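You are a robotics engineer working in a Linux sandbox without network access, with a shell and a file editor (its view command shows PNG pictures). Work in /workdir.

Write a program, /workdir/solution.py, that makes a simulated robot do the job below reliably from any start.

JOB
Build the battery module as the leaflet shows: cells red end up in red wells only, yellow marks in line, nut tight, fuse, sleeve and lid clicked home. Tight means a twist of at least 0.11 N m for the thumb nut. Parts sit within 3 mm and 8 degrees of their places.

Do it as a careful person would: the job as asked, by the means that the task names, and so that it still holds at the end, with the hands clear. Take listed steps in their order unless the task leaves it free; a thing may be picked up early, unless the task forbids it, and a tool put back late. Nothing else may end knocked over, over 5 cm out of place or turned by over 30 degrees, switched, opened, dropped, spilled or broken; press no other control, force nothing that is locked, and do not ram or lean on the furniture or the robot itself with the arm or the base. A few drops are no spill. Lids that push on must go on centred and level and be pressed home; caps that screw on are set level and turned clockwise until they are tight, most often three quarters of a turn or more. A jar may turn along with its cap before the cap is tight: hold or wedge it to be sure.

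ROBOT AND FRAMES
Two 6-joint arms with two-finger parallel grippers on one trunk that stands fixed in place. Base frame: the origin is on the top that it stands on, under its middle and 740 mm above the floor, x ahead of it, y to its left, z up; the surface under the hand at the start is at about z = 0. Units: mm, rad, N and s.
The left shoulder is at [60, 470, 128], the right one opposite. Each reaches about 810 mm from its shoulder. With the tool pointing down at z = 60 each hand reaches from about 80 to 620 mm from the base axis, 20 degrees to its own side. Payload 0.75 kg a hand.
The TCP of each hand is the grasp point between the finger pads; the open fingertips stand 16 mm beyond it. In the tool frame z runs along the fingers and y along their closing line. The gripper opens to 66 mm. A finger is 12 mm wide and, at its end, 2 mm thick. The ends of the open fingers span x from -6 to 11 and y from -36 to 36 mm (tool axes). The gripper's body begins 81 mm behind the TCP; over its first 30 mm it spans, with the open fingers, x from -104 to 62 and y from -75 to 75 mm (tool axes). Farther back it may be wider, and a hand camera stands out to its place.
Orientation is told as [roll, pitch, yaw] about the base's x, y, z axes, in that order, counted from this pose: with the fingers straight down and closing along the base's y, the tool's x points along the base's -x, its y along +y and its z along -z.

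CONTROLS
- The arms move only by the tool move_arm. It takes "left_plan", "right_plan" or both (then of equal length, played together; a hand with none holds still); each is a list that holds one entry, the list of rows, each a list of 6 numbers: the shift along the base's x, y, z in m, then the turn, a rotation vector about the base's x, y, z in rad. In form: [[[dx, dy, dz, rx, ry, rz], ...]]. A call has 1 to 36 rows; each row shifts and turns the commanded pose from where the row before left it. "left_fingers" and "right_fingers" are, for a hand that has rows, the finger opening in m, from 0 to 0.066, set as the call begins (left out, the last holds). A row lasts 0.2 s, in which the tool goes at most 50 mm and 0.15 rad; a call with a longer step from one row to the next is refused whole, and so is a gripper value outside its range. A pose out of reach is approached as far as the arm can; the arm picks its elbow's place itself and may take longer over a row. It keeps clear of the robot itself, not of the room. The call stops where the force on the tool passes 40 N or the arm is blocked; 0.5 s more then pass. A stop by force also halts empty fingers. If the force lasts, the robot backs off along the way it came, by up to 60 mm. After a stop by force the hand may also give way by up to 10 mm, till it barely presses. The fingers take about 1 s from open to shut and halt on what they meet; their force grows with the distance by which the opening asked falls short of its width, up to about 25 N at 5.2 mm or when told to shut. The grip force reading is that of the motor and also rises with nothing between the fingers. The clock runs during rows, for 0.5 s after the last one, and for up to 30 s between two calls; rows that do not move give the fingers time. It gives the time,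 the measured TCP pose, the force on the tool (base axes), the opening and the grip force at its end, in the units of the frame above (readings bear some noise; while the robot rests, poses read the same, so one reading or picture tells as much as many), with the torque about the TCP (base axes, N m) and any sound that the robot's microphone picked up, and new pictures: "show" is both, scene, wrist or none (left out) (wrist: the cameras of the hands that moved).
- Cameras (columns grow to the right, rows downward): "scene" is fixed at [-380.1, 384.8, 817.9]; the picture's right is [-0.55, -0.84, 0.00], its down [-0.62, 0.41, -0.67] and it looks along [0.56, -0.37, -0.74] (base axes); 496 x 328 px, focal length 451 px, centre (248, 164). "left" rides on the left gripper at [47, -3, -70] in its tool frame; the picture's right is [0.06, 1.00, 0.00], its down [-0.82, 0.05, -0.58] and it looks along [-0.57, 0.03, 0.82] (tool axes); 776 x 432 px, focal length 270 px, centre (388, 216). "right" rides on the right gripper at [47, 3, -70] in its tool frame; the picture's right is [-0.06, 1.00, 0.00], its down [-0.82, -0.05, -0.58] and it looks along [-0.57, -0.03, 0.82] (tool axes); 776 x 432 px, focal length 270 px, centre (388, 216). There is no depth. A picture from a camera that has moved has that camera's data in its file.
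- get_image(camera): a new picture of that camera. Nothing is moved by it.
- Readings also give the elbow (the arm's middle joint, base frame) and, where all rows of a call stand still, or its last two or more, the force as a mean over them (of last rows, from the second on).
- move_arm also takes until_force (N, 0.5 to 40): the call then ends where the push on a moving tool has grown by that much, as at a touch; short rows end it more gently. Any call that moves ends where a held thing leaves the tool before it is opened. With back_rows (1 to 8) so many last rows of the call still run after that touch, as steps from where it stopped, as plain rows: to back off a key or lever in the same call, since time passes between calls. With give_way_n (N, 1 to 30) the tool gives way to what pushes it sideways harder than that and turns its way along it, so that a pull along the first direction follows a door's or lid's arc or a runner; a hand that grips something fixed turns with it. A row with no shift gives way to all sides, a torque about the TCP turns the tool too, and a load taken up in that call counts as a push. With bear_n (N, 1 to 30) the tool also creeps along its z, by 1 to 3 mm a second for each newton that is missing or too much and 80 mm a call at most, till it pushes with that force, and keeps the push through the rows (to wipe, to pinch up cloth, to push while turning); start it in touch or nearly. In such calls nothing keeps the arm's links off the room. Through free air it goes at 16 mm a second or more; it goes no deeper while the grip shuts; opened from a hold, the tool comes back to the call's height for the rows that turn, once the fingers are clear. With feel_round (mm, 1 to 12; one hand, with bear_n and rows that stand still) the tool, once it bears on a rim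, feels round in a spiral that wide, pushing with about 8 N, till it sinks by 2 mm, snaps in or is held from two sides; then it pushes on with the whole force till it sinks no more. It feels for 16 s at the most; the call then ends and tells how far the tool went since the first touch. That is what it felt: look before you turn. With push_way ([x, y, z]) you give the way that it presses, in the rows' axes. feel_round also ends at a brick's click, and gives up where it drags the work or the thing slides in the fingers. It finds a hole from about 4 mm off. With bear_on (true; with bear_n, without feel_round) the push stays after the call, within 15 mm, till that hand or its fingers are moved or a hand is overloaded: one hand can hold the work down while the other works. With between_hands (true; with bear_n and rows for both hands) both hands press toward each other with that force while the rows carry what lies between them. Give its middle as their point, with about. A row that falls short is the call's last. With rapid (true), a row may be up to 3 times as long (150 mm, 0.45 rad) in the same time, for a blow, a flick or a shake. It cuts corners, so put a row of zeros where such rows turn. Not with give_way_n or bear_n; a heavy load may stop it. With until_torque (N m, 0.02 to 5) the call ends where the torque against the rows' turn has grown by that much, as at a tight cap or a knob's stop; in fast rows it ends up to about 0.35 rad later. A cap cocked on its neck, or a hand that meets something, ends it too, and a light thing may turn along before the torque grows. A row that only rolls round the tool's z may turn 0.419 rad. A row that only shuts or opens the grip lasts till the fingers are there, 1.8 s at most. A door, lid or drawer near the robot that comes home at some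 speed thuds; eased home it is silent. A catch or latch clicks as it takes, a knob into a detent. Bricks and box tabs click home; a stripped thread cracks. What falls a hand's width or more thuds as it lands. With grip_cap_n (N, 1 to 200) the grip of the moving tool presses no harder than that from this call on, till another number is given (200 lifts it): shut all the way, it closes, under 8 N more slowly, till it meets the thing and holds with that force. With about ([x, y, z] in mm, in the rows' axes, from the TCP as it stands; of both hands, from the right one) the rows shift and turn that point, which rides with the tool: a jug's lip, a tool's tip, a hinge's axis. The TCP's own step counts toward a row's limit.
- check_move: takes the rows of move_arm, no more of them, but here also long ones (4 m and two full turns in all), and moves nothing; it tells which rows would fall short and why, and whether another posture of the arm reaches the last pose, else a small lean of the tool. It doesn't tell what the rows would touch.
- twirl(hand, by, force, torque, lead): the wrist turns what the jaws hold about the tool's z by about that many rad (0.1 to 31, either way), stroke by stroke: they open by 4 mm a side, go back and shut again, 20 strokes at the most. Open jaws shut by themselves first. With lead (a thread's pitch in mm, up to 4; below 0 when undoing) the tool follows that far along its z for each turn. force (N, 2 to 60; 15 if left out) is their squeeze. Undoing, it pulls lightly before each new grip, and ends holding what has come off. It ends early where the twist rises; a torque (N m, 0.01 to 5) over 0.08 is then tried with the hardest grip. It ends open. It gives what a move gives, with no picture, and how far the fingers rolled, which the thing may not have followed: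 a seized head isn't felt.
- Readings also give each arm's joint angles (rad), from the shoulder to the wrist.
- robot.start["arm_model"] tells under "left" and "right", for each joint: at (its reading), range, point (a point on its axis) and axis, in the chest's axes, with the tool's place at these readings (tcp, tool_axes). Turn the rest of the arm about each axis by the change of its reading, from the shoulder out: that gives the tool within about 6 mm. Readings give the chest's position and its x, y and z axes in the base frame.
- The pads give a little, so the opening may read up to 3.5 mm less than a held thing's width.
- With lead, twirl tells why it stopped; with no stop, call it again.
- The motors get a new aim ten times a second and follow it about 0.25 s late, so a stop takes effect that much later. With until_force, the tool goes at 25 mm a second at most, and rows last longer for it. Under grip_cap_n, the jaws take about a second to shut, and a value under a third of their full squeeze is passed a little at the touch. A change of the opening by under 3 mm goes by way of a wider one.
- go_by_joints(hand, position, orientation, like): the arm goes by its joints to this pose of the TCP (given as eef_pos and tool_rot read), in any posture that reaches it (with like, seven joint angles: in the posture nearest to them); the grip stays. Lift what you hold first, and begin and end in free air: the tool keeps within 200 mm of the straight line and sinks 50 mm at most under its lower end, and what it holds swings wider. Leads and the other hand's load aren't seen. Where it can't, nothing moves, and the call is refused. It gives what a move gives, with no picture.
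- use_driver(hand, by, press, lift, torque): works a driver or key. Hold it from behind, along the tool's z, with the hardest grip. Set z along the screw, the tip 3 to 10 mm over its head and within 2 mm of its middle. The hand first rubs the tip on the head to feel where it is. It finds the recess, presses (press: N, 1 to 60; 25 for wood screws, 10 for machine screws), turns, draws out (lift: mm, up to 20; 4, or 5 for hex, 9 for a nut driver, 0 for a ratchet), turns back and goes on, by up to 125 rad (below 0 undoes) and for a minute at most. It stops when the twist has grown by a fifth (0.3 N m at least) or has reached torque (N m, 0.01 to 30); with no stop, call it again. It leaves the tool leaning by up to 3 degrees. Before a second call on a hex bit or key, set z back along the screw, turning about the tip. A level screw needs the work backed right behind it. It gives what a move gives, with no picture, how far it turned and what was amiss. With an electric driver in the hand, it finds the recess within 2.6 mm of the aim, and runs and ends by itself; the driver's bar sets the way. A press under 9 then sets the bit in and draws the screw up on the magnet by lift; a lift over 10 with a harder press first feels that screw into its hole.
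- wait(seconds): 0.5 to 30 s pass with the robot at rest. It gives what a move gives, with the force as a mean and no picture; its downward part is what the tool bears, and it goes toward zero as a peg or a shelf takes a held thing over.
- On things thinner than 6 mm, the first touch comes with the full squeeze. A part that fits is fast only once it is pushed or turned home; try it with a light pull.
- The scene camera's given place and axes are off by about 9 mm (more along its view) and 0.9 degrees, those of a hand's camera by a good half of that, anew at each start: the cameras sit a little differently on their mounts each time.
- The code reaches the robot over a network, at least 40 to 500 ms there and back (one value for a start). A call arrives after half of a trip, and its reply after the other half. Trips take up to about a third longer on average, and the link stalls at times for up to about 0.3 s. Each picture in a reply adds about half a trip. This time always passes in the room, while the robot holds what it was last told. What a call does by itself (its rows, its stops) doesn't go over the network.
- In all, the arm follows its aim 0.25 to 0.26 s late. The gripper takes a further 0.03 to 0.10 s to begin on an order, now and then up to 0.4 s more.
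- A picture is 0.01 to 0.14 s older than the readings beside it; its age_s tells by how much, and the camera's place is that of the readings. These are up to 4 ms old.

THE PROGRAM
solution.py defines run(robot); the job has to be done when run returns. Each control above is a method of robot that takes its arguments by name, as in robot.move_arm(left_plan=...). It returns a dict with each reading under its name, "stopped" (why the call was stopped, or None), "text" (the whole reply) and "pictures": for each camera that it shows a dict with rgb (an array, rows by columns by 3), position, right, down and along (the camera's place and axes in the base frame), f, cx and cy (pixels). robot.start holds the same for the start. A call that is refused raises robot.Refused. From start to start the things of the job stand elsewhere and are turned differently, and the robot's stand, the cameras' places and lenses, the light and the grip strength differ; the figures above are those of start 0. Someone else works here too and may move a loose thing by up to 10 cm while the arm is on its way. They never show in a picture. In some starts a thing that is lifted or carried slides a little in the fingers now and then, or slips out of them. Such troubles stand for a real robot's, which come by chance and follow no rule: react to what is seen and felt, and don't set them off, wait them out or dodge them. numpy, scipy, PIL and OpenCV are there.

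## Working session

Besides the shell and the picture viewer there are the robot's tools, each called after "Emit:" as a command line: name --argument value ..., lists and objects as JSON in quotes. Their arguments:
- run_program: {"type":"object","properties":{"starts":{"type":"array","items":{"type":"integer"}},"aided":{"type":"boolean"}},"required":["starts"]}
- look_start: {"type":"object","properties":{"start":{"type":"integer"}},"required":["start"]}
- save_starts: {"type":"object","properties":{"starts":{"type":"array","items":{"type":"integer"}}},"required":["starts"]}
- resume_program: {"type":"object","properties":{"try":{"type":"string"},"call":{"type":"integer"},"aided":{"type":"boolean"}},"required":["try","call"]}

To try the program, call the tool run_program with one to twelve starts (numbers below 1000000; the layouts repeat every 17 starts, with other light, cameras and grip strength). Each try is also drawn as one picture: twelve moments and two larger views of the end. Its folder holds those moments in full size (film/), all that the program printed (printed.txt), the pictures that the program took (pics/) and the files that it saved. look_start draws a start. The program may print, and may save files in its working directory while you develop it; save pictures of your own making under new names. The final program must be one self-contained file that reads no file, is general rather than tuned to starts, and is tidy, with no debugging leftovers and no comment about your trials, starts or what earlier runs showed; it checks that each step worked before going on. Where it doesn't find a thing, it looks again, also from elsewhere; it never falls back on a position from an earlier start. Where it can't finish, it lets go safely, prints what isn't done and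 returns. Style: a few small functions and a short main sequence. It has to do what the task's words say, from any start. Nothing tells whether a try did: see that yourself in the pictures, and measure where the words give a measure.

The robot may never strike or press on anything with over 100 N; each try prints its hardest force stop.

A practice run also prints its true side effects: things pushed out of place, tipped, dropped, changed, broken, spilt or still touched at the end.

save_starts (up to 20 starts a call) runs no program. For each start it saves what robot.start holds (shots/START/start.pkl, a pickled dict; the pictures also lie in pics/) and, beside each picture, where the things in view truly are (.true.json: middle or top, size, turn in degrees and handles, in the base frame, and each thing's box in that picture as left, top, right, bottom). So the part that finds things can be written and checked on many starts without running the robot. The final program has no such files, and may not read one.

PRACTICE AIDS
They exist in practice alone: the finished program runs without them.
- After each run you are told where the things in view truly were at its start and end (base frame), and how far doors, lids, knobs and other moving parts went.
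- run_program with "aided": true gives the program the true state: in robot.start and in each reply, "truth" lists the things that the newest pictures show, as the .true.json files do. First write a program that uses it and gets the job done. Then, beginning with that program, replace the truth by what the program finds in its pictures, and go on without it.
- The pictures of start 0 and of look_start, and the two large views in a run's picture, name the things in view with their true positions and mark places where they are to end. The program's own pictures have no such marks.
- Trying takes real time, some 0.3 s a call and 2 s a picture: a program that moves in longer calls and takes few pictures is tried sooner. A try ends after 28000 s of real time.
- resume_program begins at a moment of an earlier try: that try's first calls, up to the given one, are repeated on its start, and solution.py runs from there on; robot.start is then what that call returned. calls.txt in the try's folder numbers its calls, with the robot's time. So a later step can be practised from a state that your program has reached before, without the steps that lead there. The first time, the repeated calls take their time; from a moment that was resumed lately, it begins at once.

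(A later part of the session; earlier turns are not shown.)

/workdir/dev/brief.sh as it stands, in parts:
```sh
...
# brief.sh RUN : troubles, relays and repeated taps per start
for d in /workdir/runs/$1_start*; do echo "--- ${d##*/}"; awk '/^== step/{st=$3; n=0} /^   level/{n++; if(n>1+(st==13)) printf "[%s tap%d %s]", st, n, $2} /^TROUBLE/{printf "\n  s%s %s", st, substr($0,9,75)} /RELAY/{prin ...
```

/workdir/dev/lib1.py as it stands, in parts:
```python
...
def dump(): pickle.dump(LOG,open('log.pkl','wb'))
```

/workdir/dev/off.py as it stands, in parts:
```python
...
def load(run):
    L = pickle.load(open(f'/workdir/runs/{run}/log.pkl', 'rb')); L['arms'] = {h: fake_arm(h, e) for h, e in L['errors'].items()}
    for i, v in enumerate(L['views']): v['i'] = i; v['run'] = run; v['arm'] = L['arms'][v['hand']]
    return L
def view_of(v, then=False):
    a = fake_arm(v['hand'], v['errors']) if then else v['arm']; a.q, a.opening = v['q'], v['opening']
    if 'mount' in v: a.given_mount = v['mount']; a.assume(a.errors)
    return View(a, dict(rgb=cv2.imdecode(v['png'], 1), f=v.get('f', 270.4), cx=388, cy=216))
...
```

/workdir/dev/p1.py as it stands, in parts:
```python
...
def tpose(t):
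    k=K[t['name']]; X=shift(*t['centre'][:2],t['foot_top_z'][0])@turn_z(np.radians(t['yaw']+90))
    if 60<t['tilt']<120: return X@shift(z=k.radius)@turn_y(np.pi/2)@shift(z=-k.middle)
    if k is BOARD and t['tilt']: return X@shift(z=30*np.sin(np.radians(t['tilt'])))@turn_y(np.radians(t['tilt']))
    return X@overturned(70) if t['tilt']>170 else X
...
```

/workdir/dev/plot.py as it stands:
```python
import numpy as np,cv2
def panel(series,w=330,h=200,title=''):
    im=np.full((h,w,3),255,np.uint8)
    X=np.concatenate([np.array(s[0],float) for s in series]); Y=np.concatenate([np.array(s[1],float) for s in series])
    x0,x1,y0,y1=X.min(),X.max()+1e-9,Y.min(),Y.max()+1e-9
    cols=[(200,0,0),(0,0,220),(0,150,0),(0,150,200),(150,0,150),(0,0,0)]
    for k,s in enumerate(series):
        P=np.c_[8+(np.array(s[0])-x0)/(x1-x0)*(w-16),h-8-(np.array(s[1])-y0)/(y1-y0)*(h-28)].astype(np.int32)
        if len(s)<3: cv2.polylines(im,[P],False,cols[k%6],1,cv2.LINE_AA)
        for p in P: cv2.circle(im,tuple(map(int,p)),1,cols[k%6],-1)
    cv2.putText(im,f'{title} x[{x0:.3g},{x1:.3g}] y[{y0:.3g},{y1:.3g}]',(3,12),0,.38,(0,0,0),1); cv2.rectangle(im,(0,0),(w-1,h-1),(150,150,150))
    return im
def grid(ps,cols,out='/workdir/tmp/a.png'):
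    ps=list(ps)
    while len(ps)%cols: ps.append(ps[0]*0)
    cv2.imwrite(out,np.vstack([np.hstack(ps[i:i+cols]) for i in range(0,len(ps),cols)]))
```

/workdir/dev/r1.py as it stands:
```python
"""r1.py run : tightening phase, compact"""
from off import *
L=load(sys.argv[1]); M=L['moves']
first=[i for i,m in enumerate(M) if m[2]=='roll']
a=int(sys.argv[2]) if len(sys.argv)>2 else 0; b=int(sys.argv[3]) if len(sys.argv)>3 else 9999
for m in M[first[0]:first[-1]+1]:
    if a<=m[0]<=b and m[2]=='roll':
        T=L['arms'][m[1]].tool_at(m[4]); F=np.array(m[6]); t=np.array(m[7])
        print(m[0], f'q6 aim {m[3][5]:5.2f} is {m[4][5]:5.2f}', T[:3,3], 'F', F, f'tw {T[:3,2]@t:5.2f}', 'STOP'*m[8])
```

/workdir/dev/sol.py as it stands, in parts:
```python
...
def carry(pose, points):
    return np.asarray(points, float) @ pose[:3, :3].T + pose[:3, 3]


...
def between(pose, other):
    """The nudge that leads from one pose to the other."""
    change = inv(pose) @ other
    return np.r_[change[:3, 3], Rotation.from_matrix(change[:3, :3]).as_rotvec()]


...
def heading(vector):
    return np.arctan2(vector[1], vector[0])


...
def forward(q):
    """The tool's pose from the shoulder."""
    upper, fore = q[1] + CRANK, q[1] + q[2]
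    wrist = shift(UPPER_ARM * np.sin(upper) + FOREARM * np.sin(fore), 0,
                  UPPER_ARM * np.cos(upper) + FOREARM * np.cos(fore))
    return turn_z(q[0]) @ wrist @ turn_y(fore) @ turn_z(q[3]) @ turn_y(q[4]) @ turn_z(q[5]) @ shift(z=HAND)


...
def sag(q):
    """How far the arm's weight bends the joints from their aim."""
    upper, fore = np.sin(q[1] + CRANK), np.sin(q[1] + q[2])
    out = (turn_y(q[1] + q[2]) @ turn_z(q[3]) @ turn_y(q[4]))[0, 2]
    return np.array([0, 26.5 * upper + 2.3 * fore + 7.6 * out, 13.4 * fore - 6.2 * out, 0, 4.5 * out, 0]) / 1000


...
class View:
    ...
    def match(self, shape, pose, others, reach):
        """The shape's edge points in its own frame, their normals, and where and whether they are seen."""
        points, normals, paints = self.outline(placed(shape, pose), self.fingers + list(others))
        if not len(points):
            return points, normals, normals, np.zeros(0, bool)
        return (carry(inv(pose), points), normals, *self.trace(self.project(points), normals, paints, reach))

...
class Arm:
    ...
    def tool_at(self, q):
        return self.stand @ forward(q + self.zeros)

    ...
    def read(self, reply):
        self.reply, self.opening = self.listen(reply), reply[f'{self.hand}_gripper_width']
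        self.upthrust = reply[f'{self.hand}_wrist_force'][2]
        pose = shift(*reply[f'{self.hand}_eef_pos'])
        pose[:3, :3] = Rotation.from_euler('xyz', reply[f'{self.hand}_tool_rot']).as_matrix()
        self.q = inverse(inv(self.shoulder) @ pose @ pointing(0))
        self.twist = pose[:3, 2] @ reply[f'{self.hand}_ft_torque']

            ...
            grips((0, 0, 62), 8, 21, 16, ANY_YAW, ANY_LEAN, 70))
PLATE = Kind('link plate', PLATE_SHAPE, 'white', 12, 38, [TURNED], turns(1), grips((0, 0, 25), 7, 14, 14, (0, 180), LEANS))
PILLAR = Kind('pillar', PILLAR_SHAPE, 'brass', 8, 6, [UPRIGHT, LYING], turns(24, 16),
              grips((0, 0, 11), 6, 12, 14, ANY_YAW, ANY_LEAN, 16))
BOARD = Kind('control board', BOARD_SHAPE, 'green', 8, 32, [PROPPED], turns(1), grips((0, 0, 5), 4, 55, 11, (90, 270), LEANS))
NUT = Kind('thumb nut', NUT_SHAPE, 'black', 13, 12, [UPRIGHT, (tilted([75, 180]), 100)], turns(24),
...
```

```bash
cd /workdir/dev && cat > r2.py <<'EOF'
from off import *
for s in sys.argv[1:]:
    L=load('024_start'+s); M=L['moves']
    first=[i for i,m in enumerate(M) if m[2]=='roll']; print('==',s)
    for i in range(first[0]-3,min(first[0]+14,first[-1]+1)):
        m=M[i]; A=L['arms'][m[1]]
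        if m[8]: break
        e=(m[4]-m[3]-sag(m[4]))*1000; P=A.tool_at(m[3]+sag(m[4]))[:3,3]; T=A.tool_at(m[4])[:3,3]
        print(m[0],f'{m[2]:8}', 'aim',P,'is',T,'e',e, 'F',np.array(m[6]))
EOF
python r2.py 18 20 30
```

```text
== 18
474 glide    aim [286.2  56.  151.1] is [287.1  54.7 155.6] e [ 2.2 -3.3 -9.9 -4.4  2.9  1. ] F [ 5.6 -7.9  8.9]
475 glide    aim [286.2  56.1 146.7] is [286.6  55.2 155.2] e [  1.4 -16.5  -2.4  -3.3  -4.3  -1.2] F [ 4.7 -6.9 13.1]
476 ease     aim [286.2  56.  150.4] is [286.3  55.7 155.3] e [  1.4 -14.8   7.1  -3.4 -11.5  -0.6] F [-2.4  4.4  2.1]
477 roll     aim [286.2  56.  150.4] is [286.4  55.2 154.9] e [ -4.6 -16.7  11.2  10.1 -18.9  -9.7] F [ 1.3 -2.2  4.9]
478 grip     aim [286.2  56.  150.4] is [285.7  55.5 154.5] e [ -3.8 -15.6  10.8   5.8 -15.2  -3.7] F [1.5 0.2 3.2]
479 tighten  aim [286.6  58.9 148.5] is [284.7  57.2 148.6] e [ -8.   -6.4   9.4   6.5 -14.7  -8.5] F [ 3.2 -4.9  2.8]
480 roll     aim [286.6  58.9 148.5] is [283.9  57.5 145.5] e [ -5.6  -5.7  18.8  -2.2 -22.3  -2.1] F [ 3.1 -4.6  1.1]
481 grip     aim [286.6  58.9 148.5] is [283.8  57.1 145.5] e [ -4.9  -6.7  20.5  -5.2 -25.7  -2.8] F [ 3.5 -6.4  2.4]
482 roll     aim [286.6  58.9 148.4] is [287.8  58.1 148.7] e [ -2.3  -6.4   9.2   9.  -18.  -16.4] F [ 5.1 -7.6  3.2]
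483 grip     aim [286.6  58.9 148.5] is [286.8  58.3 147.8] e [ -2.8  -6.2  11.7   6.3 -17.5  -7.6] F [ 4.5 -6.4  2.1]
484 tighten  aim [285.8  54.3 148.6] is [284.1  56.6 149. ] e [ -3.5 -17.   25.7   6.3 -17.4  -1.1] F [-5.5 11.3 -3.2]
485 roll     aim [285.8  54.3 148.5] is [281.7  51.2 146.1] e [ -9.3  -7.   18.9  -3.7 -26.4  -2.3] F [ 2.9 -8.2  1.6]
486 grip     aim [285.8  54.3 148.5] is [282.6  52.2 145.9] e [ -6.6  -7.6  20.5  -3.6 -26.   -1.6] F [  5.8 -10.2   3.8]
487 roll     aim [285.8  54.3 148.5] is [287.7  54.7 147. ] e [ -0.4  -7.7  17.3   9.9 -23.8 -14.8] F [ 4.  -4.9  0.6]
488 grip     aim [285.8  54.3 148.5] is [285.5  54.5 147. ] e [ -3.4  -6.8  15.9   6.8 -17.5 -11.7] F [ 2.3 -2.4 -0.3]
489 tighten  aim [289.9  54.5 152. ] is [285.1  54.9 150.9] e [-11.6 -12.1  22.7   7.4 -14.  -10.8] F [-6.3  9.3 -4. ]
490 roll     aim [289.9  54.5 152. ] is [286.9  53.7 149.5] e [ -4.8 -10.5  25.   -3.6 -25.5  -3.4] F [ 0.5 -0.1 -0.6]
== 20
547 glide    aim [238.7  -3.  140. ] is [239.6   0.6 153.4] e [ -4.  -15.6 -18.3  13.   -0.7 -14.4] F [ 2.9  4.2 10. ]
548 glide    aim [238.6  -3.1 136.2] is [239.3   0.5 153.1] e [ -4.  -27.8  -9.6  14.2 -10.1 -14.7] F [ 2.   7.4 15.7]
549 ease     aim [238.7  -3.  140.7] is [239.2  -0.  153.2] e [ -3.8 -24.6  -0.4  13.2 -16.6 -14.4] F [-4.6 -9.2  5.2]
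550 roll     aim [238.7  -3.  140.7] is [238.4   1.1 152.4] e [  6.5 -25.3   3.5  -7.3 -24.6 -12.5] F [0.1 1.4 9.3]
551 grip     aim [238.7  -3.  140.7] is [238.8   1.4 152.3] e [  7.6 -25.    2.9 -11.5 -26.1 -11.3] F [1.8 3.9 1.3]
552 roll     aim [238.7  -3.  140.5] is [240.4  -3.3 141.3] e [-2.1  2.9 -7.5 -3.2  6.7 -0. ] F [-2.8 -6.3 -0.6]
553 grip     aim [238.7  -3.  140.5] is [240.2  -3.5 140.5] e [-2.1  4.9 -8.1 -2.8  8.8 -9.1] F [ -4.7 -12.3  -3.9]
554 roll     aim [238.7  -3.  140.5] is [239.7  -3.5 134.7] e [  0.9   0.7  18.3  -7.9 -18.9 -15.4] F [-0.8 -1.9 -1.1]
555 roll     aim [238.7  -3.  140.5] is [240.5  -2.4 134.9] e [  1.4   1.2  16.6 -11.  -23.6   4.6] F [ 5.3 13.6  2.1]
== 30
470 glide    aim [233.5  -3.2 148. ] is [234.7  -1.3 155. ] e [ -3.6 -12.5  -2.2   7.1 -10.3 -13.9] F [ 4.  11.6  9.6]
471 glide    aim [233.5  -3.2 143.9] is [234.9  -0.8 154.6] e [ -4.  -17.4  -6.6   7.8  -8.9 -12.5] F [ 3.1  8.6 12. ]
472 ease     aim [233.5  -3.2 147.3] is [234.5  -1.4 154.7] e [ -3.1 -17.5   4.7   6.5 -17.  -11. ] F [-0.9 -2.6  4.3]
473 roll     aim [233.5  -3.2 147.3] is [235.4  -3.6 154.8] e [ -2.7 -16.2   2.2  -2.3  -5.8 -15.5] F [-0.2 -3.2  5.1]
474 grip     aim [233.5  -3.2 147.3] is [235.2  -3.7 154.8] e [ -2.4 -16.9   3.2  -2.3  -6.2 -15.1] F [-2.4 -3.9  0.2]
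475 tighten  aim [231.8  -3.  141.8] is [234.9  -2.9 148.2] e [ -4.  -16.3   6.   -4.2 -13.9  -4.3] F [1.4 2.3 3.6]
476 roll     aim [231.8  -3.  141.7] is [229.3  -2.9 143.8] e [ 4.8 -6.8  4.7 -0.1 -2.1 -4.3] F [-2.7 -6.3 -0.2]
477 grip     aim [231.8  -3.  141.7] is [229.   -2.6 143.8] e [ 4.5 -6.3  3.7  2.7 -2.  -7.9] F [-3.7 -7.1  0.2]
```

```bash
cd /workdir/dev && cat > r3.py <<'EOF'
from off import *
import glob
def jac(q):
    T=forward(q); J=np.zeros((6,6))
    for j in range(6):
        U=forward(q+1e-5*np.eye(6)[j]); J[:3,j]=(U[:3,3]-T[:3,3])/1e-5/1000; J[3:,j]=Rotation.from_matrix(U[:3,:3]@T[:3,:3].T).as_rotvec()/1e-5
    return J
D={}
for d in sorted(glob.glob('/workdir/runs/024_start*')):
    M=pickle.load(open(d+'/log.pkl','rb'))['moves']
    D[d.split('start')[-1]]=[(m[0],m[1],m[2],m[3],m[4],m[5],-jac(m[4]).T@np.r_[m[6],m[7]],m[8],np.array(m[6])) for m in M]
pickle.dump(D,open('/workdir/tmp/moves.pkl','wb'))
EOF
python r3.py; cat > r4.py <<'EOF'
from off import *
D=pickle.load(open('/workdir/tmp/moves.pkl','rb'))
np.set_printoptions(precision=2)
for s,M in D.items():
  for h in ('left','right'):
    X=[];Y=[];N=[]
    for a,b in zip(M,M[1:]):
        if a[1]==b[1]==h and b[2] in('glide','ease','lift','let_go') and not a[7] and not b[7]:
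            X.append((b[3]-b[4])-(a[3]-a[4])); Y.append(b[6]-a[6])
    X=np.array(X);Y=np.array(Y)
    if len(X)<20: continue
    k=(X*Y).sum(0)/(X*X).sum(0)
    print(s,h[0],len(X),'k',k.round(1),'res',(Y-k*X).std(0),'sd',Y.std(0))
EOF
python r4.py
```

```text
0 l 126 k [ 69.3 113.6 205.8 -16.7 -18.4  15. ] res [0.37 1.37 1.44 0.2  1.16 0.05] sd [0.47 1.49 1.9  0.2  1.17 0.08]
0 r 216 k [ 41.1 149.7 166.6  11.  -18.   17.8] res [0.32 0.99 0.94 0.23 0.57 0.05] sd [0.38 1.29 1.36 0.23 0.57 0.1 ]
18 l 207 k [ 44.  194.8 157.   -0.3 -51.1  15.5] res [0.37 1.05 1.02 0.19 0.55 0.05] sd [0.4  1.5  1.48 0.19 0.58 0.08]
18 r 41 k [ 64.8 164.7 151.9  25.7  15.   16.3] res [0.34 1.09 1.2  0.18 0.68 0.04] sd [0.39 1.48 1.45 0.18 0.68 0.07]
19 l 230 k [ 56.5 141.2 206.   42.3 -16.1  19. ] res [0.45 1.02 1.   0.26 0.79 0.05] sd [0.5  1.35 1.58 0.27 0.79 0.08]
19 r 142 k [  56.6   35.2  254.8   -3.8 -174.2   15.6] res [0.48 1.41 1.23 0.23 1.25 0.05] sd [0.54 1.43 2.01 0.23 1.34 0.08]
20 l 134 k [ 48.   99.4 135.7   4.7  -1.8  17.9] res [0.37 1.21 1.45 0.23 1.01 0.06] sd [0.42 1.32 1.74 0.23 1.01 0.1 ]
20 r 141 k [ 43.5 131.4 133.1  26.3  15.8  15.7] res [0.4  1.26 1.58 0.2  1.03 0.07] sd [0.44 1.42 1.83 0.21 1.03 0.09]
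21 l 203 k [ 62.2 114.9 171.    6.1 -33.4  15.6] res [0.44 1.34 1.41 0.21 1.04 0.05] sd [0.5  1.49 1.84 0.21 1.05 0.07]
21 r 168 k [ 60.9 128.3 175.9   6.  -30.9  14.6] res [0.38 1.58 1.66 0.21 1.25 0.05] sd [0.46 1.79 2.22 0.21 1.26 0.07]
23 l 152 k [ 64.5 119.3 147.9  -4.1 -22.8  17.5] res [0.39 1.26 1.34 0.21 0.96 0.05] sd [0.46 1.43 1.68 0.21 0.96 0.09]
23 r 177 k [ 55.7  95.  149.3   1.2 -17.3  13.1] res [0.42 1.45 1.73 0.21 1.27 0.05] sd [0.48 1.56 2.1  0.21 1.27 0.07]
25 l 117 k [ 51.  154.4 207.3 -17.2 -31.2  18.2] res [0.38 1.12 1.25 0.21 0.97 0.05] sd [0.43 1.4  1.72 0.21 0.98 0.09]
25 r 322 k [ 59.1 161.  202.2   6.6 -72.1  14.7] res [0.39 1.15 1.05 0.19 0.86 0.05] sd [0.45 1.36 1.65 0.19 0.89 0.07]
26 l 114 k [ 64.   89.5  99.4  11.8 -13.3  12.8] res [0.39 1.12 1.17 0.2  0.8  0.06] sd [0.45 1.21 1.35 0.21 0.8  0.07]
26 r 281 k [ 50.2 156.5 192.7  24.  -48.4  19.1] res [0.32 0.97 0.9  0.24 0.61 0.05] sd [0.41 1.27 1.58 0.24 0.63 0.1 ]
28 l 121 k [ 62.7 148.2 189.5 -24.9 -58.1  13.5] res [0.43 1.39 1.54 0.18 1.18 0.05] sd [0.52 1.65 2.04 0.19 1.2  0.08]
28 r 141 k [ 52.1 136.  166.6  -4.8 -18.9  11.3] res [0.35 1.09 0.91 0.22 0.6  0.07] sd [0.44 1.42 1.55 0.22 0.62 0.09]
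30 l 193 k [ 57.1 174.4 160.8 -25.6 -17.3  18.1] res [0.34 0.95 1.05 0.19 0.65 0.04] sd [0.41 1.33 1.36 0.19 0.66 0.08]
30 r 60 k [ 76.  176.5 129.9   6.1  -0.5  14.2] res [0.37 1.05 1.18 0.2  0.66 0.05] sd [0.49 1.43 1.42 0.2  0.66 0.07]
31 l 98 k [  50.3   95.5  228.    -9.  -107.9   12.6] res [0.37 1.54 1.27 0.15 1.17 0.05] sd [0.41 1.63 2.09 0.15 1.23 0.07]
31 r 250 k [ 68.8  97.1 206.3   0.7 -19.1  18.3] res [0.4  1.27 1.28 0.21 1.17 0.05] sd [0.5  1.39 1.83 0.21 1.17 0.1 ]
33 l 223 k [ 49.6 185.6 152.9   1.4 -20.8  18.6] res [0.36 0.98 1.01 0.2  0.61 0.04] sd [0.4  1.42 1.44 0.2  0.62 0.08]
33 r 207 k [ 67.2  52.2 119.3  -8.  -30.6  15.6] res [0.44 1.25 1.48 0.22 1.15 0.04] sd [0.53 1.28 1.75 0.22 1.16 0.07]
```

```bash
cd /workdir/dev && cat > r5.py <<'EOF'
from off import *
D=pickle.load(open('/workdir/tmp/moves.pkl','rb'))
M=D[sys.argv[1]]
for a,m in zip(M,M[1:]):
    if int(sys.argv[2])<=m[0]<=int(sys.argv[3]):
        f=lambda v:' '.join(f'{x:5.1f}' for x in v)
        print(m[0],f'{m[2][:6]:6}','da',f((m[3]-a[3])[[0,1,2,4]]*1000),'|dq',f((m[4]-a[4])[[0,1,2,4]]*1000),'|lag',f(((m[3]+sag(m[4])-m[4])*1000)[[0,1,2,4]]),'|tau',f(m[6][:3]))
EOF
python r5.py 18 462 500
```

```text
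462 travel da 397.6 -268.5  21.5 236.1 |dq 402.9 -263.2   4.0 248.4 |lag   2.6 -14.3  -1.3   1.7 |tau   0.0   0.7   4.1
464 line_u da   3.8   1.6  34.8 -18.3 |dq  -0.8  -2.6  37.6 -24.9 |lag   7.2 -10.2  -4.1   8.2 |tau  -0.0  -0.1   3.0
466 glide  da   3.7   0.2  14.3 -14.2 |dq   4.0  -0.8  13.1  -9.9 |lag   6.9  -9.2  -2.8   3.9 |tau   0.2   0.5   3.4
467 glide  da   0.7   2.1  14.3 -16.3 |dq   0.3   0.9  11.8 -14.6 |lag   7.3  -7.9  -0.4   2.2 |tau   0.4   0.8   3.0
469 glide  da  -0.0   0.8   8.8  -9.5 |dq   0.2  -1.2  12.5 -11.3 |lag   7.0  -6.0  -4.1   3.9 |tau  -0.1   0.8   3.6
470 glide  da  -7.9  -0.0   9.7 -10.3 |dq  -0.2  -0.5   9.3 -10.8 |lag  -0.7  -5.6  -3.7   4.5 |tau  -0.4   1.0   3.4
471 glide  da  -1.2   0.1   8.8  -9.0 |dq  -0.1  -0.1   5.7  -8.8 |lag  -1.8  -5.4  -0.6   4.2 |tau   0.1   1.1   3.2
472 glide  da  -0.1  -1.8   9.2  -7.3 |dq  -0.4   0.2   7.4  -5.6 |lag  -1.5  -7.4   1.2   2.5 |tau  -0.6   0.4   2.9
473 glide  da  -0.3   0.7  15.6 -16.2 |dq   0.2  -3.5  11.3 -14.9 |lag  -2.0  -3.3   5.5   1.2 |tau  -0.2   2.0   4.1
474 glide  da  -0.1   1.1  13.9 -15.0 |dq   0.1  -5.5   9.4 -10.9 |lag  -2.2   3.3   9.9  -2.9 |tau  -0.5   3.6   4.5
475 glide  da   0.0   1.0  13.4 -14.4 |dq  -0.9 -12.3  20.7 -21.6 |lag  -1.4  16.5   2.4   4.3 |tau  -0.4   5.6   5.4
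476 ease   da   0.0  -0.9 -11.0  11.8 |dq   0.0   0.8  -1.5   4.7 |lag  -1.4  14.8  -7.1  11.5 |tau   0.0   1.5  -0.2
477 roll   da   0.0   0.0   0.0   0.0 |dq  -6.0  -1.8   4.1  -7.4 |lag   4.6  16.7 -11.2  18.9 |tau  -0.1   2.4   2.2
478 grip   da   0.0   0.0   0.0   0.0 |dq   0.9   1.0  -0.3   3.7 |lag   3.8  15.6 -10.8  15.2 |tau  -0.6   1.5   1.1
479 tighte da   3.6  -8.1  19.3 -10.9 |dq  -0.7   1.1  17.9 -10.5 |lag   8.0   6.4  -9.4  14.7 |tau  -0.2   1.1   2.1
480 roll   da   0.0   0.0   0.0   0.0 |dq   2.5   0.8   9.4  -7.6 |lag   5.6   5.7 -18.8  22.3 |tau  -0.1   0.3   1.5
481 grip   da   0.0   0.0   0.0   0.0 |dq   0.7  -1.0   1.7  -3.4 |lag   4.9   6.7 -20.5  25.7 |tau  -0.1   0.9   2.3
482 roll   da   0.0   0.0   0.0   0.0 |dq   2.6   0.3 -11.3   7.7 |lag   2.3   6.4  -9.2  18.0 |tau  -0.5   1.2   3.0
483 grip   da   0.0   0.0   0.0   0.0 |dq  -0.5   0.2   2.5   0.5 |lag   2.8   6.2 -11.7  17.5 |tau  -0.5   0.8   2.4
484 tighte da  -6.2  13.2 -21.8   8.0 |dq  -6.8   2.4  -7.7   8.1 |lag   3.5  17.0 -25.7  17.4 |tau  -0.2  -1.0  -3.7
485 roll   da   0.0   0.0   0.0   0.0 |dq  -5.8  10.3  -6.8  -9.0 |lag   9.3   7.0 -18.9  26.4 |tau   0.7   0.6   2.5
486 grip   da   0.0   0.0   0.0   0.0 |dq   2.7  -0.6   1.6   0.4 |lag   6.6   7.6 -20.5  26.0 |tau  -0.1   1.4   3.6
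487 roll   da   0.0   0.0   0.0   0.0 |dq   6.2  -0.1  -3.2   2.2 |lag   0.4   7.7 -17.3  23.8 |tau  -0.7   0.1   1.6
488 grip   da   0.0   0.0   0.0   0.0 |dq  -3.0   0.9  -1.4   6.2 |lag   3.4   6.8 -15.9  17.5 |tau  -0.5  -0.1   0.7
489 tighte da   7.8   6.3 -21.7  15.9 |dq  -0.5   1.0 -14.9  19.4 |lag  11.6  12.1 -22.7  14.0 |tau   0.4  -1.4  -3.5
490 roll   da   0.0   0.0   0.0   0.0 |dq   6.7   1.8   2.2 -11.4 |lag   4.8  10.5 -25.0  25.5 |tau  -0.1  -0.2   0.0
491 grip   da   0.0   0.0   0.0   0.0 |dq   0.2   0.6  -1.0   1.8 |lag   4.6   9.9 -23.9  23.7 |tau  -0.2   0.2   1.2
492 roll   da   0.0   0.0   0.0   0.0 |dq  -3.1   4.8  -9.1   6.1 |lag   7.7   5.2 -14.8  17.6 |tau  -0.0   0.3   0.7
493 grip   da   0.0   0.0   0.0   0.0 |dq   0.3  -0.4   1.1  -1.2 |lag   7.4   5.6 -16.0  18.8 |tau  -0.3   0.8   1.9
494 tighte da  -4.9  -0.6 -13.4  13.6 |dq   0.3   0.8  -2.0   9.7 |lag   2.1   4.2 -27.4  22.6 |tau  -0.1  -1.1  -0.6
495 roll   da   0.0   0.0   0.0   0.0 |dq  -2.2  -1.9  -6.8  -3.0 |lag   4.4   6.2 -20.7  25.7 |tau  -0.0   0.3   2.0
496 grip   da   0.0   0.0   0.0   0.0 |dq   0.3   0.3  -0.2   0.8 |lag   4.0   5.9 -20.5  24.9 |tau  -0.2   0.6   2.8
497 roll   da   0.0   0.0   0.0   0.0 |dq   2.4  -2.5  -2.9  11.3 |lag   1.7   8.3 -17.5  13.5 |tau  -0.3   0.5  -0.6
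498 grip   da   0.0   0.0   0.0   0.0 |dq  -1.9   1.3  -1.3  -1.4 |lag   3.6   7.0 -16.2  15.0 |tau  -0.4   0.6   1.1
499 tighte da  -2.5  -4.4   9.0  -4.7 |dq  -2.5  -0.7   1.4  -2.8 |lag   3.6   3.3  -8.6  13.0 |tau  -0.4   1.1   2.3
500 roll   da   0.0   0.0   0.0   0.0 |dq  -0.5   0.3   9.1  -7.9 |lag   4.2   3.0 -17.7  20.8 |tau   0.4   0.0   1.2
```

```bash
cd /workdir/dev && cat > r6.py <<'EOF'
from off import *
D=pickle.load(open('/workdir/tmp/moves.pkl','rb'))
for s,M in D.items():
    out=[];g=[]
    lag=lambda m:(forward(m[4])-forward(m[3]+sag(m[4])))[:3,3]
    R=[i for i,m in enumerate(M) if m[2]=='roll']
    if not R: continue
    g=[lag(m)[2] for m in M[R[0]-12:R[0]] if m[2]=='glide' and m[8][2]<4.5]
    for m in M[R[0]:]:
        if m[7] or m[2]=='let_go': break
        if m[2]=='roll' and m[3][5]<-2: out.append(lag(m))
    out=np.array(out)
    print(s,'glide lag z',np.round(g[-2:],1),'| open roll z',out[:,2],'xy sd',out[:,:2].std(0), 'mean',out[:,:2].mean(0))
EOF
python r6.py; for s in 21 23 25; do echo "== $s"; python r1.py 024_start$s | awk '/STOP/{f=1} f' | head -8; done
```

```text
0 glide lag z [0.2 0.7] | open roll z [ 3.6  3.3  3.   3.  -0.9  1.7  2.1  2.1] xy sd [0.6 0.5] mean [1.1 1.8]
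18 glide lag z [-2.6 -3. ] | open roll z [-3.  -2.4 -2.5 -3.3 -3.8 -7.2 -3.9 -2.3] xy sd [0.6 0.6] mean [-2.7 -1.7]
20 glide lag z [3.  1.1] | open roll z [0.8] xy sd [0. 0.] mean [ 1.7 -0.4]
21 glide lag z [ 1.5 -3.9] | open roll z [ 3.4  3.1  0.7  2.6 -3.3 -0.5  2.   2.1] xy sd [1.6 0.9] mean [0.1 0.4]
23 glide lag z [0.3 1.9] | open roll z [-2.9 -1.3 -3.1 -4.5 -4.2 -7.3 -7.4 -6.1 -3.2] xy sd [1.3 1. ] mean [ 0.8 -1.1]
25 glide lag z [-1.5  2. ] | open roll z [3.  3.  3.  3.6 3.6 3.2 2.9 2.7] xy sd [0.7 0.7] mean [-0.2 -0. ]
26 glide lag z [7.9 7.5] | open roll z [ 3.6  4.   1.4 -0.4  0.9  2.6  2.5  2.8] xy sd [0.9 0.6] mean [-1.1  0.8]
28 glide lag z [5.8 5.7] | open roll z [2.7] xy sd [0. 0.] mean [-5.1  1.1]
30 glide lag z [-4.  -4.5] | open roll z [2.] xy sd [0. 0.] mean [-2.5  0.2]
31 glide lag z [5.7 5. ] | open roll z [ 3.7  3.5  3.2  3.4 -0.9  1.8  2.7  2.9] xy sd [0.5 0.6] mean [ 1.  -0.1]
33 glide lag z [-0.8 -0.7] | open roll z [2.2 2.2 1.6 1.7 1.8 1.5 1.8 1.8] xy sd [0.4 0.4] mean [-0.4 -1.6]
== 21
513 q6 aim  2.30 is  2.01 [291.1   1.9 151.2] F [2.2 6.1 2. ] tw  0.09 STOP
514 q6 aim  2.01 is  2.00 [290.3   1.3 152.6] F [-0.8  0.4 -6.6] tw  0.05 
515 q6 aim  2.06 is  2.05 [290.6   1.4 154.6] F [ 4.   9.4 -1.7] tw -0.13 
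516 q6 aim  2.11 is  2.09 [290.7   1.5 155.1] F [ 0.2  3.1 -4.1] tw -0.15 
517 q6 aim  2.16 is  2.14 [290.7   1.3 157. ] F [ 2.4  4.3 -0.7] tw -0.20 
518 q6 aim  2.21 is  2.19 [290.8   1.2 157.5] F [-2.1 -2.8 -5.5] tw -0.26 
519 q6 aim  2.26 is  2.24 [290.6   1.1 158.9] F [-2.2 -5.3 -6. ] tw -0.26 
520 q6 aim  2.31 is  2.29 [290.6   1.2 159.2] F [ 0.5  0.7 -0.4] tw -0.28 
== 23
616 q6 aim  2.30 is -1.89 [283.5  -4.5 148.9] F [2.1 5.3 1.4] tw  0.10 STOP
617 q6 aim -1.89 is -1.89 [283.6  -3.4 160.5] F [-3.1 -7.1 -5.2] tw  0.14 
618 q6 aim -1.84 is -1.86 [283.4  -2.7 164.2] F [ -4.8 -11.7  -6.5] tw -0.13 
619 q6 aim -1.79 is -1.80 [283.3  -1.7 164.4] F [ 2.   0.3 -1.1] tw -0.11 
620 q6 aim -1.74 is -1.75 [283.5  -1.8 164.4] F [-0.5 -0.7 -1.5] tw -0.11 
621 q6 aim -1.69 is -1.70 [283.5  -2.2 167.5] F [-2.9 -7.6 -3.9] tw -0.11 
622 q6 aim -1.64 is -1.65 [283.9  -1.9 167.5] F [-1.8 -3.9 -3.3] tw -0.07 
623 q6 aim -1.59 is -1.60 [283.8  -1.2 167.5] F [3.7 6.3 1.9] tw -0.15 
== 25
548 q6 aim  2.30 is  2.10 [283.1   2.8 149.9] F [4.2 9.3 4.4] tw  0.15 STOP
549 q6 aim  2.10 is  2.09 [283.    2.6 157.2] F [-4.6 -9.5 -6.4] tw  0.05 
550 q6 aim  2.15 is  2.14 [282.9   3.  158.3] F [ -4.6 -10.   -6.6] tw -0.12 
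551 q6 aim  2.20 is  2.18 [283.    3.2 158.6] F [-2.8 -9.7 -5.9] tw -0.09 
552 q6 aim  2.25 is  2.23 [283.2   3.2 158.8] F [2.4 5.4 1.5] tw -0.18 
553 q6 aim  2.30 is  2.29 [282.3   3.5 159. ] F [ 2.4  2.6 -0.3] tw -0.12 
554 q6 aim  2.35 is  2.34 [282.1   4.7 159. ] F [ 4.3 11.   2.9] tw -0.14 
555 q6 aim  2.40 is  2.39 [282.4   3.4 160.1] F [-1.  -2.6 -2.8] tw -0.09 
```

```bash
cd /workdir/dev && cat > b1.py <<'EOF'
"""board taps: estimated vs true offset (board - plate) at the last view before each tap"""
from off import *
import glob,re
for d in sorted(glob.glob(f'/workdir/runs/{sys.argv[1]}_start*')):
    V=pickle.load(open(d+'/log.pkl','rb'))['views']; txt=open(d+'/notes.txt').read()
    if '== step 10' not in txt: continue
    txt=txt.split('== step 10')[1].split('== step 11')[0]; print('==',d.split('start')[-1], re.findall(r'PLAN.*build.*\] (\[.*\])',txt)[-1], re.findall(r'PLAN.* (left|right) .*build',txt)[-1])
    last=None
    for line in txt.split('\n'):
        m=re.match(r'\s+v(\d+) fit',line)
        if m: last=int(m[1])
        if line.startswith('   level'):
            v=V[last]; F={f[0]:f for f in v['fits']}; B,P=F['BOARD'][2],F['PLATE'][2]
            T={t['name']:t for t in v['truth'] or []}; rel=np.r_[B[:3,3]-carry(P,[0,0,50]),np.degrees(between(P,B)[3:])]
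            tb,tp=T.get('control board'),T.get('link plate')
            tr=(np.subtract(tb['centre'],tp['centre'])[:2],tb['foot_top_z'][0]-135,tb['yaw']-tp['yaw'],tb['tilt'],'Py',tp['yaw']) if tb and tp else (tb and (tb['centre'],tb['yaw']),)
            print(f' v{last}',line[9:].replace('offset','o').replace('error','e'),'| est',rel,f"{F['BOARD'][3]:.2f} {F['PLATE'][3]:.2f}",'| true',*tr)
EOF
python b1.py 024 | sed 's/  */ /g'
```

```text
== 0 [243. -47. 131. -0. -0. 92.] right
 v108 8.8 o [0 0] miss [0.5 0.7] e 0.0 | est [-1. 1.1 5.1 -0.3 0.4 0.4] 0.84 0.81 | true [-1. 2.] 4.0 1.0 1 Py -90.0
 v110 9.0 o [0 0] miss [0.5 0.1] e 0.0 | est [-3.2 1.5 5.9 0.4 -0. 0.6] 0.84 0.82 | true [-3. 2.] 5.0 2.0 0 Py -90.0
 v112 0.9 o [0.5 0. ] miss [0.5 0.2] e 0.0 | est [-1.4 0.6 4.8 0.3 -0. 0.4] 0.85 0.81 | true [-1. 1.] 4.0 1.0 0 Py -90.0
== 18 [289. 49. 132. -0. -15. 89.] right
 v106 0.9 o [0 0] miss [-0.5 0.7] e 0.0 | est [-0.3 -1.3 5.9 -0.5 0.2 -0.2] 0.91 0.90 | true [-1. 0.] 4.0 0.0 1 Py -90.0
== 19 [293. 50. 132. 0. 0. -90.] left
 v111 9.3 o [0 0] miss [-0.2 0.3] e 0.0 | est [ 1.8 0.5 5.6 0.1 -0.6 0.3] 0.89 0.94 | true [2. 1.] 4.0 0.0 1 Py -89.0
 v113 21.5 o [0 0] miss [0.7 0.2] e 0.0 | est [ 2.1 1. 5.8 0.4 -0.7 0.6] 0.90 0.89 | true [2. 2.] 4.0 1.0 1 Py -90.0
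 v115 19.4 o [0.5 0. ] miss [0.4 0.4] e 1.5 | est [ 2.2 -1.1 5.8 0.1 -0.2 0.2] 0.90 0.92 | true [2. 0.] 4.0 0.0 1 Py -90.0
 v117 8.1 o [-0.5 0.4] miss [0.1 0.5] e 0.9 | est [ 0.5 0.7 6.9 0.2 -0.3 1.4] 0.91 0.91 | true [0. 1.] 5.0 2.0 1 Py -90.0
 v119 8.2 o [ 0.1 -0.8] miss [0. 0.5] e 0.9 | est [ 1.3 -0.9 4.1 0. -0.2 0.6] 0.91 0.91 | true [1. 0.] 3.0 0.0 1 Py -90.0
 v121 8.9 o [0.6 0.7] miss [-0. 0.9] e 0.9 | est [ 1.5 0.1 4.7 0. -0.6 -0.9] 0.89 0.86 | true [1. 1.] 3.0 -1.0 1 Py -90.0
 v123 8.2 o [-1.1 -0.2] miss [0.3 0.1] e 0.9 | est [ 0.3 -0.2 7.3 -0.4 -0.3 0.7] 0.90 0.90 | true [0. 1.] 5.0 1.0 1 Py -90.0
 v125 20.3 o [ 1. -0.7] miss [0.1 0.3] e 0.9 | est [ 1.7 -1.6 6.3 -0.1 -0.1 1.5] 0.90 0.93 | true [1. 0.] 5.0 1.0 1 Py -90.0
 v127 20.5 o [-0.4 1.3] miss [-0.2 1.2] e 1.2 | est [ 0.9 1.5 7.3 0.5 -0.5 -1.4] 0.89 0.82 | true [0. 2.] 6.0 -1.0 1 Py -90.0
 v129 19.4 o [-0.7 -1.3] miss [0.4 0. ] e 1.6 | est [ 1.5 -2.5 6.6 -0.2 -0.1 -1.5] 0.89 0.92 | true [ 1. -2.] 5.0 -2.0 1 Py -90.0
== 20 [238. -1. 132. 0. 0. -89.] right
 v128 9.1 o [0 0] miss [-0. 0.6] e 0.0 | est [ 1. -0.9 4.8 -0.2 -0.7 -0. ] 0.84 0.84 | true [ 1. -1.] 3.0 1.0 1 Py -90.0
 v130 9.1 o [0 0] miss [0. 0.3] e 0.0 | est [ 1.2 -0.8 5. -0.4 -0.8 0.3] 0.84 0.85 | true [ 1. -2.] 3.0 1.0 1 Py -90.0
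 v132 21.3 o [0.5 0. ] miss [0.3 0.5] e 0.0 | est [ 4.4 -2.2 3.4 -0.6 -0.6 0.5] 0.82 0.85 | true [ 4. -3.] 1.0 1.0 1 Py -90.0
 v134 0.3 o [-0.5 0.4] miss [-0.1 0.9] e 1.3 | est [ 0.5 0.4 7.2 0.1 -0.8 0.9] 0.87 0.83 | true [0. 0.] 5.0 2.0 1 Py -90.0
== 21 [294. -1. 131. -0. -15. 90.] right
 v106 0.7 o [0 0] miss [-0.4 1.5] e 0.0 | est [-0.2 -1.1 5. 0.4 -0.2 0.7] 0.91 0.93 | true [-1. 0.] 4.0 1.0 0 Py -90.0
== 23 [284. -3. 132. -0. -0. 90.] right
 v117 20.4 o [0 0] miss [-0.1 0.7] e 0.0 | est [ 0.4 0.2 7. 0.3 -0.2 -0.1] 0.86 0.77 | true [1. 1.] 6.0 -1.0 0 Py -89.0
 v119 8.1 o [0 0] miss [ 0. -0.] e 0.4 | est [ 0.1 0.8 5.3 0.3 -0.3 -0. ] 0.88 0.82 | true [1. 1.] 4.0 -1.0 0 Py -89.0
 v121 20.2 o [0.5 0. ] miss [ 1. -0.4] e 0.4 | est [ 0.5 0.7 7. 0.5 -0.6 0.1] 0.90 0.81 | true [0. 1.] 6.0 0.0 1 Py -89.0
 v123 20.0 o [-0.5 0.4] miss [-0.5 0.5] e 0.6 | est [-1.4 1.1 5.1 0.1 -0.3 1.3] 0.89 0.81 | true [-2. 2.] 4.0 1.0 0 Py -89.0
 v125 -0.2 o [ 0.1 -0.8] miss [-0.2 0.4] e 0.6 | est [-0.1 -1.4 5.4 -0.1 -0.2 -0.5] 0.87 0.75 | true [-1. -1.] 4.0 -1.0 1 Py -89.0
== 25 [284. -0. 132. -0. -0. 90.] right
 v108 9.0 o [0 0] miss [-0. -0.1] e 0.0 | est [ 0.2 0. 6.4 0.1 -0.1 0.1] 0.93 0.83 | true [0. 0.] 5.0 0.0 0 Py -89.0
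 v110 8.5 o [0 0] miss [-0.1 -0.1] e 0.0 | est [-0.3 1.1 4.8 0.2 -0.1 -0. ] 0.95 0.75 | true [0. 2.] 4.0 1.0 0 Py -90.0
 v112 8.6 o [0.5 0. ] miss [0.1 0.3] e 0.0 | est [-0.4 1.2 5.7 0.1 -0.1 0.6] 0.92 0.78 | true [-1. 2.] 5.0 1.0 0 Py -90.0
 v114 0.7 o [-0.5 0.4] miss [0. 0.1] e 0.0 | est [-0.2 0.6 4.7 0.2 0.1 1.7] 0.93 0.73 | true [0. 1.] 3.0 2.0 0 Py -90.0
== 26 [190. -51. 132. -0. -0. 91.] right
 v105 8.8 o [0 0] miss [0.3 0.8] e 0.0 | est [ 0.1 -1.1 6.1 -0.5 0.1 0.5] 0.85 0.82 | true [1. 0.] 4.0 2.0 1 Py -91.0
 v107 8.4 o [0 0] miss [0.1 0.7] e 0.0 | est [ 0.7 -0.8 6.8 0.1 -0. 0.8] 0.88 0.83 | true [0. 0.] 5.0 0.0 1 Py -89.0
 v109 20.7 o [0.5 0. ] miss [0.3 1.2] e 0.0 | est [ 1.3 -2. 4.6 0.2 -0.1 0.5] 0.86 0.79 | true [ 1. -1.] 3.0 0.0 0 Py -89.0
 v111 7.9 o [-0.5 0.4] miss [0.5 1. ] e 0.7 | est [ 1.3 -0.9 7.1 0.5 -0.2 1.3] 0.85 0.83 | true [1. 0.] 6.0 1.0 0 Py -89.0
 v113 20.0 o [ 0.1 -0.8] miss [2.5 0. ] e 0.7 | est [-0.1 -1.7 7.3 -0.1 0. 0.3] 0.87 0.83 | true [ 0. -1.] 6.0 0.0 1 Py -89.0
 v115 7.9 o [0.6 0.7] miss [-0.2 0.3] e 0.7 | est [ 1.3 -1.1 5.7 0.7 -0.1 -0.4] 0.86 0.84 | true [1. 0.] 4.0 -1.0 0 Py -89.0
 v117 8.0 o [-1.1 -0.2] miss [0.4 1. ] e 0.7 | est [-0.6 -1.6 7.7 -0.1 -0. 1.5] 0.85 0.81 | true [0. 0.] 6.0 2.0 1 Py -90.0
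 v119 19.9 o [ 1. -0.7] miss [-0.1 0.6] e 0.7 | est [ 1.7 -1.2 6.5 0.4 -0.1 2.1] 0.85 0.82 | true [ 2. -1.] 5.0 2.0 0 Py -89.0
 v121 0.1 o [-0.4 1.3] miss [0.3 0.6] e 0.6 | est [-0.1 -0.1 6.7 0.1 -0.1 -0.9] 0.87 0.85 | true [0. 1.] 5.0 -1.0 1 Py -89.0
== 28 [283. -56. 131. -0. -30. 90.] right
 v113 20.3 o [0 0] miss [1.1 1.4] e 0.0 | est [-0.7 0.6 6.3 -0. -0.1 -1. ] 0.84 0.78 | true [-1. 1.] 5.0 -1.0 0 Py -90.0
 v115 0.3 o [0 0] miss [0.5 2. ] e 0.3 | est [-1.4 1.4 7.1 1.1 -0.9 -0.2] 0.83 0.79 | true [-1. 2.] 6.0 0.0 1 Py -90.0
== 30 [238. 2. 132. 0. -15. -89.] left
 v107 1.5 o [0 0] miss [-0.2 -1.1] e 0.0 | est [ 0.9 -0.4 6.4 -0.2 -0.3 -0.5] 0.78 0.88 | true [ 1. -1.] 5.0 -1.0 0 Py -90.0
== 31 [286. -52. 132. -0. 0. 91.] right
 v110 0.6 o [0 0] miss [0.3 0.6] e 0.0 | est [-0. -1. 5.4 0. -0.2 -0.2] 0.83 0.85 | true [ 0. -1.] 4.0 2.0 0 Py -90.0
== 33 [283. 53. 132. 0. -15. 89.] right
 v111 9.0 o [0 0] miss [0.2 0.6] e 0.0 | est [ 0.4 -0.6 4. 0. 0.1 -0.1] 0.87 0.91 | true [1. 0.] 3.0 0.0 1 Py -90.0
 v113 9.0 o [0 0] miss [0.3 0.9] e 0.0 | est [ 0.1 -0.1 4.7 0.1 -0.2 0.6] 0.88 0.89 | true [1. 1.] 4.0 1.0 0 Py -91.0
 v115 20.8 o [0.5 0. ] miss [0.5 0. ] e 0.0 | est [ 1.3 -0.6 5.5 0.1 -0.1 0.3] 0.88 0.89 | true [2. 0.] 4.0 0.0 0 Py -91.0
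 v117 20.2 o [-0.5 0.4] miss [ 1.9 -0.6] e 0.8 | est [-0.4 -0.1 6.2 0.1 0. 0.9] 0.88 0.89 | true [0. 0.] 5.0 1.0 0 Py -91.0
 v119 7.5 o [ 0.1 -0.8] miss [0.2 0.1] e 1.0 | est [ 0. -3. 4.7 -0.2 -0. -0.1] 0.89 0.87 | true [ 0. -2.] 3.0 0.0 1 Py -91.0
 v121 7.9 o [0.6 0.7] miss [0.3 0.8] e 1.0 | est [ 0.5 -1.2 6.2 0. 0. -2.6] 0.88 0.92 | true [1. 0.] 5.0 -2.0 1 Py -90.0
 v123 0.1 o [-1.1 -0.2] miss [0.2 0.5] e 1.0 | est [ 0.5 -1.9 6.2 0.2 0.1 1.2] 0.88 0.88 | true [ 0. -2.] 5.0 1.0 0 Py -90.0
```

```bash
cd /workdir/dev && cat > y1.py <<'EOF'
"""y1.py run NAME truthname step: est vs true yaw per view"""
from off import *
L=load(sys.argv[1])
for v in L['views']:
    if v['tag'] not in sys.argv[4:]: continue
    F=[f for f in v['fits'] if f[0]==sys.argv[2]]; T=[t for t in v['truth'] or [] if sys.argv[3] in t['name']]
    if F:
        view=view_of(v,True); X=F[-1][2]
        print(v['i'],v['hand'][0],v['call'],f'{F[-1][3]:.2f}',X[:3,3],'yaw',round(np.degrees(heading(X[:,0]))-90),'guess',round(np.degrees(heading(F[-1][1][:,0]))-90),'label from eye',round(np.degrees(heading(-carry(inv(X),view.eye)))),'|',[(t['centre'],t['yaw'],t['tilt']) for t in T])
EOF
for s in 0 31 26; do echo == $s; python y1.py 024_start$s SLEEVE sleeve 12 13; done
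```

```text
== 0
129 r 593 0.97 [ 340.9 -209.3   -1. ] yaw -85 guess -80 label from eye 72 | [([329.0, -214.0, 68.0], -82.0, 0)]
130 r 595 0.95 [ 340.9 -209.1   -1.4] yaw -85 guess -85 label from eye 68 | [([329.0, -214.0, 68.0], -82.0, 0)]
132 l 604 0.47 [237.  -48.  170.1] yaw -87 guess -87 label from eye -62 | [([227.0, -50.0, 237.0], -78.0, 1)]
133 l 606 0.62 [237.2 -44.6 136. ] yaw -89 guess -89 label from eye -60 | [([231.0, -49.0, 202.0], -79.0, 1)]
134 l 609 0.68 [239.9 -46.  126.9] yaw -89 guess -89 label from eye -59 | [([234.0, -51.0, 193.0], -79.0, 1)]
135 l 623 0.64 [241.1 -47.2  60.5] yaw -89 guess -89 label from eye -59 | [([235.0, -52.0, 127.0], -79.0, 0)]
136 l 625 0.68 [241.7 -47.2  44.2] yaw -89 guess -89 label from eye -59 | [([235.0, -52.0, 111.0], -78.0, 0)]
137 l 628 0.74 [241.6 -47.9  38.4] yaw -80 guess -89 label from eye -68 | [([234.0, -53.0, 105.0], -78.0, 0)]
== 31
145 r 601 0.84 [ 379.8 -240.7   -0.8] yaw -86 guess -82 label from eye -11 | [([382.0, -238.0, 68.0], -85.0, 0)]
146 r 603 0.85 [ 379.5 -240.8   -0.6] yaw -85 guess -86 label from eye -15 | [([382.0, -238.0, 68.0], -85.0, 0)]
156 r 657 0.80 [ 458.3 -294.7   -1.8] yaw -91 guess -90 label from eye 14 | [([461.0, -291.0, 68.0], -97.0, 0)]
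157 r 659 0.77 [ 457.9 -295.1   -1.5] yaw -92 guess -91 label from eye 16 | [([461.0, -291.0, 68.0], -97.0, 0)]
159 l 669 0.79 [275.7 -59.8 168. ] yaw -87 guess -88 label from eye -60 | [([279.0, -59.0, 235.0], -100.0, 1)]
160 l 671 0.74 [280.2 -53.3 134.2] yaw -90 guess -90 label from eye -55 | [([284.0, -52.0, 202.0], -103.0, 1)]
161 l 675 0.76 [284.3 -51.  127.4] yaw -90 guess -90 label from eye -54 | [([288.0, -51.0, 195.0], -104.0, 0)]
162 l 678 0.76 [279.7 -52.7 136.9] yaw -90 guess -90 label from eye -55 | [([283.0, -52.0, 205.0], -104.0, 0)]
163 l 682 0.77 [284.1 -51.3 127.2] yaw -91 guess -91 label from eye -54 | [([287.0, -51.0, 195.0], -104.0, 1)]
164 l 694 0.72 [284.3 -53.6  61.6] yaw -91 guess -91 label from eye -54 | [([287.0, -52.0, 129.0], -104.0, 1)]
165 l 696 0.70 [282.5 -52.8  44.7] yaw -91 guess -91 label from eye -54 | [([284.0, -51.0, 113.0], -104.0, 1)]
166 l 699 0.66 [285.6 -52.7  37.7] yaw -90 guess -91 label from eye -54 | [([288.0, -52.0, 106.0], -104.0, 1)]
== 26
136 r 645 0.93 [ 291.7 -167.     0.2] yaw -17 guess -17 label from eye 96 | [([287.0, -167.0, 68.0], -20.0, 0)]
137 r 647 0.96 [ 291.7 -167.1    0.2] yaw -17 guess -17 label from eye 96 | [([287.0, -167.0, 68.0], -20.0, 0)]
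139 l 657 0.89 [192.4 -48.5 174.2] yaw -85 guess -90 label from eye -69 | [([188.0, -52.0, 241.0], -86.0, 1)]
140 l 659 0.86 [191.2 -47.1 139.5] yaw -90 guess -90 label from eye -64 | [([187.0, -51.0, 206.0], -91.0, 0)]
141 l 663 0.89 [190.4 -49.1 128.5] yaw -91 guess -91 label from eye -64 | [([187.0, -53.0, 195.0], -92.0, 0)]
142 l 677 0.90 [189.2 -49.6  61.8] yaw -90 guess -90 label from eye -64 | [([186.0, -53.0, 129.0], -92.0, 0)]
143 l 679 0.89 [191.8 -46.8  54.5] yaw -92 guess -92 label from eye -62 | [([188.0, -51.0, 121.0], -93.0, 1)]
144 l 686 0.85 [189.6 -49.   37.2] yaw -92 guess -92 label from eye -63 | [([185.0, -53.0, 104.0], -93.0, 1)]
```

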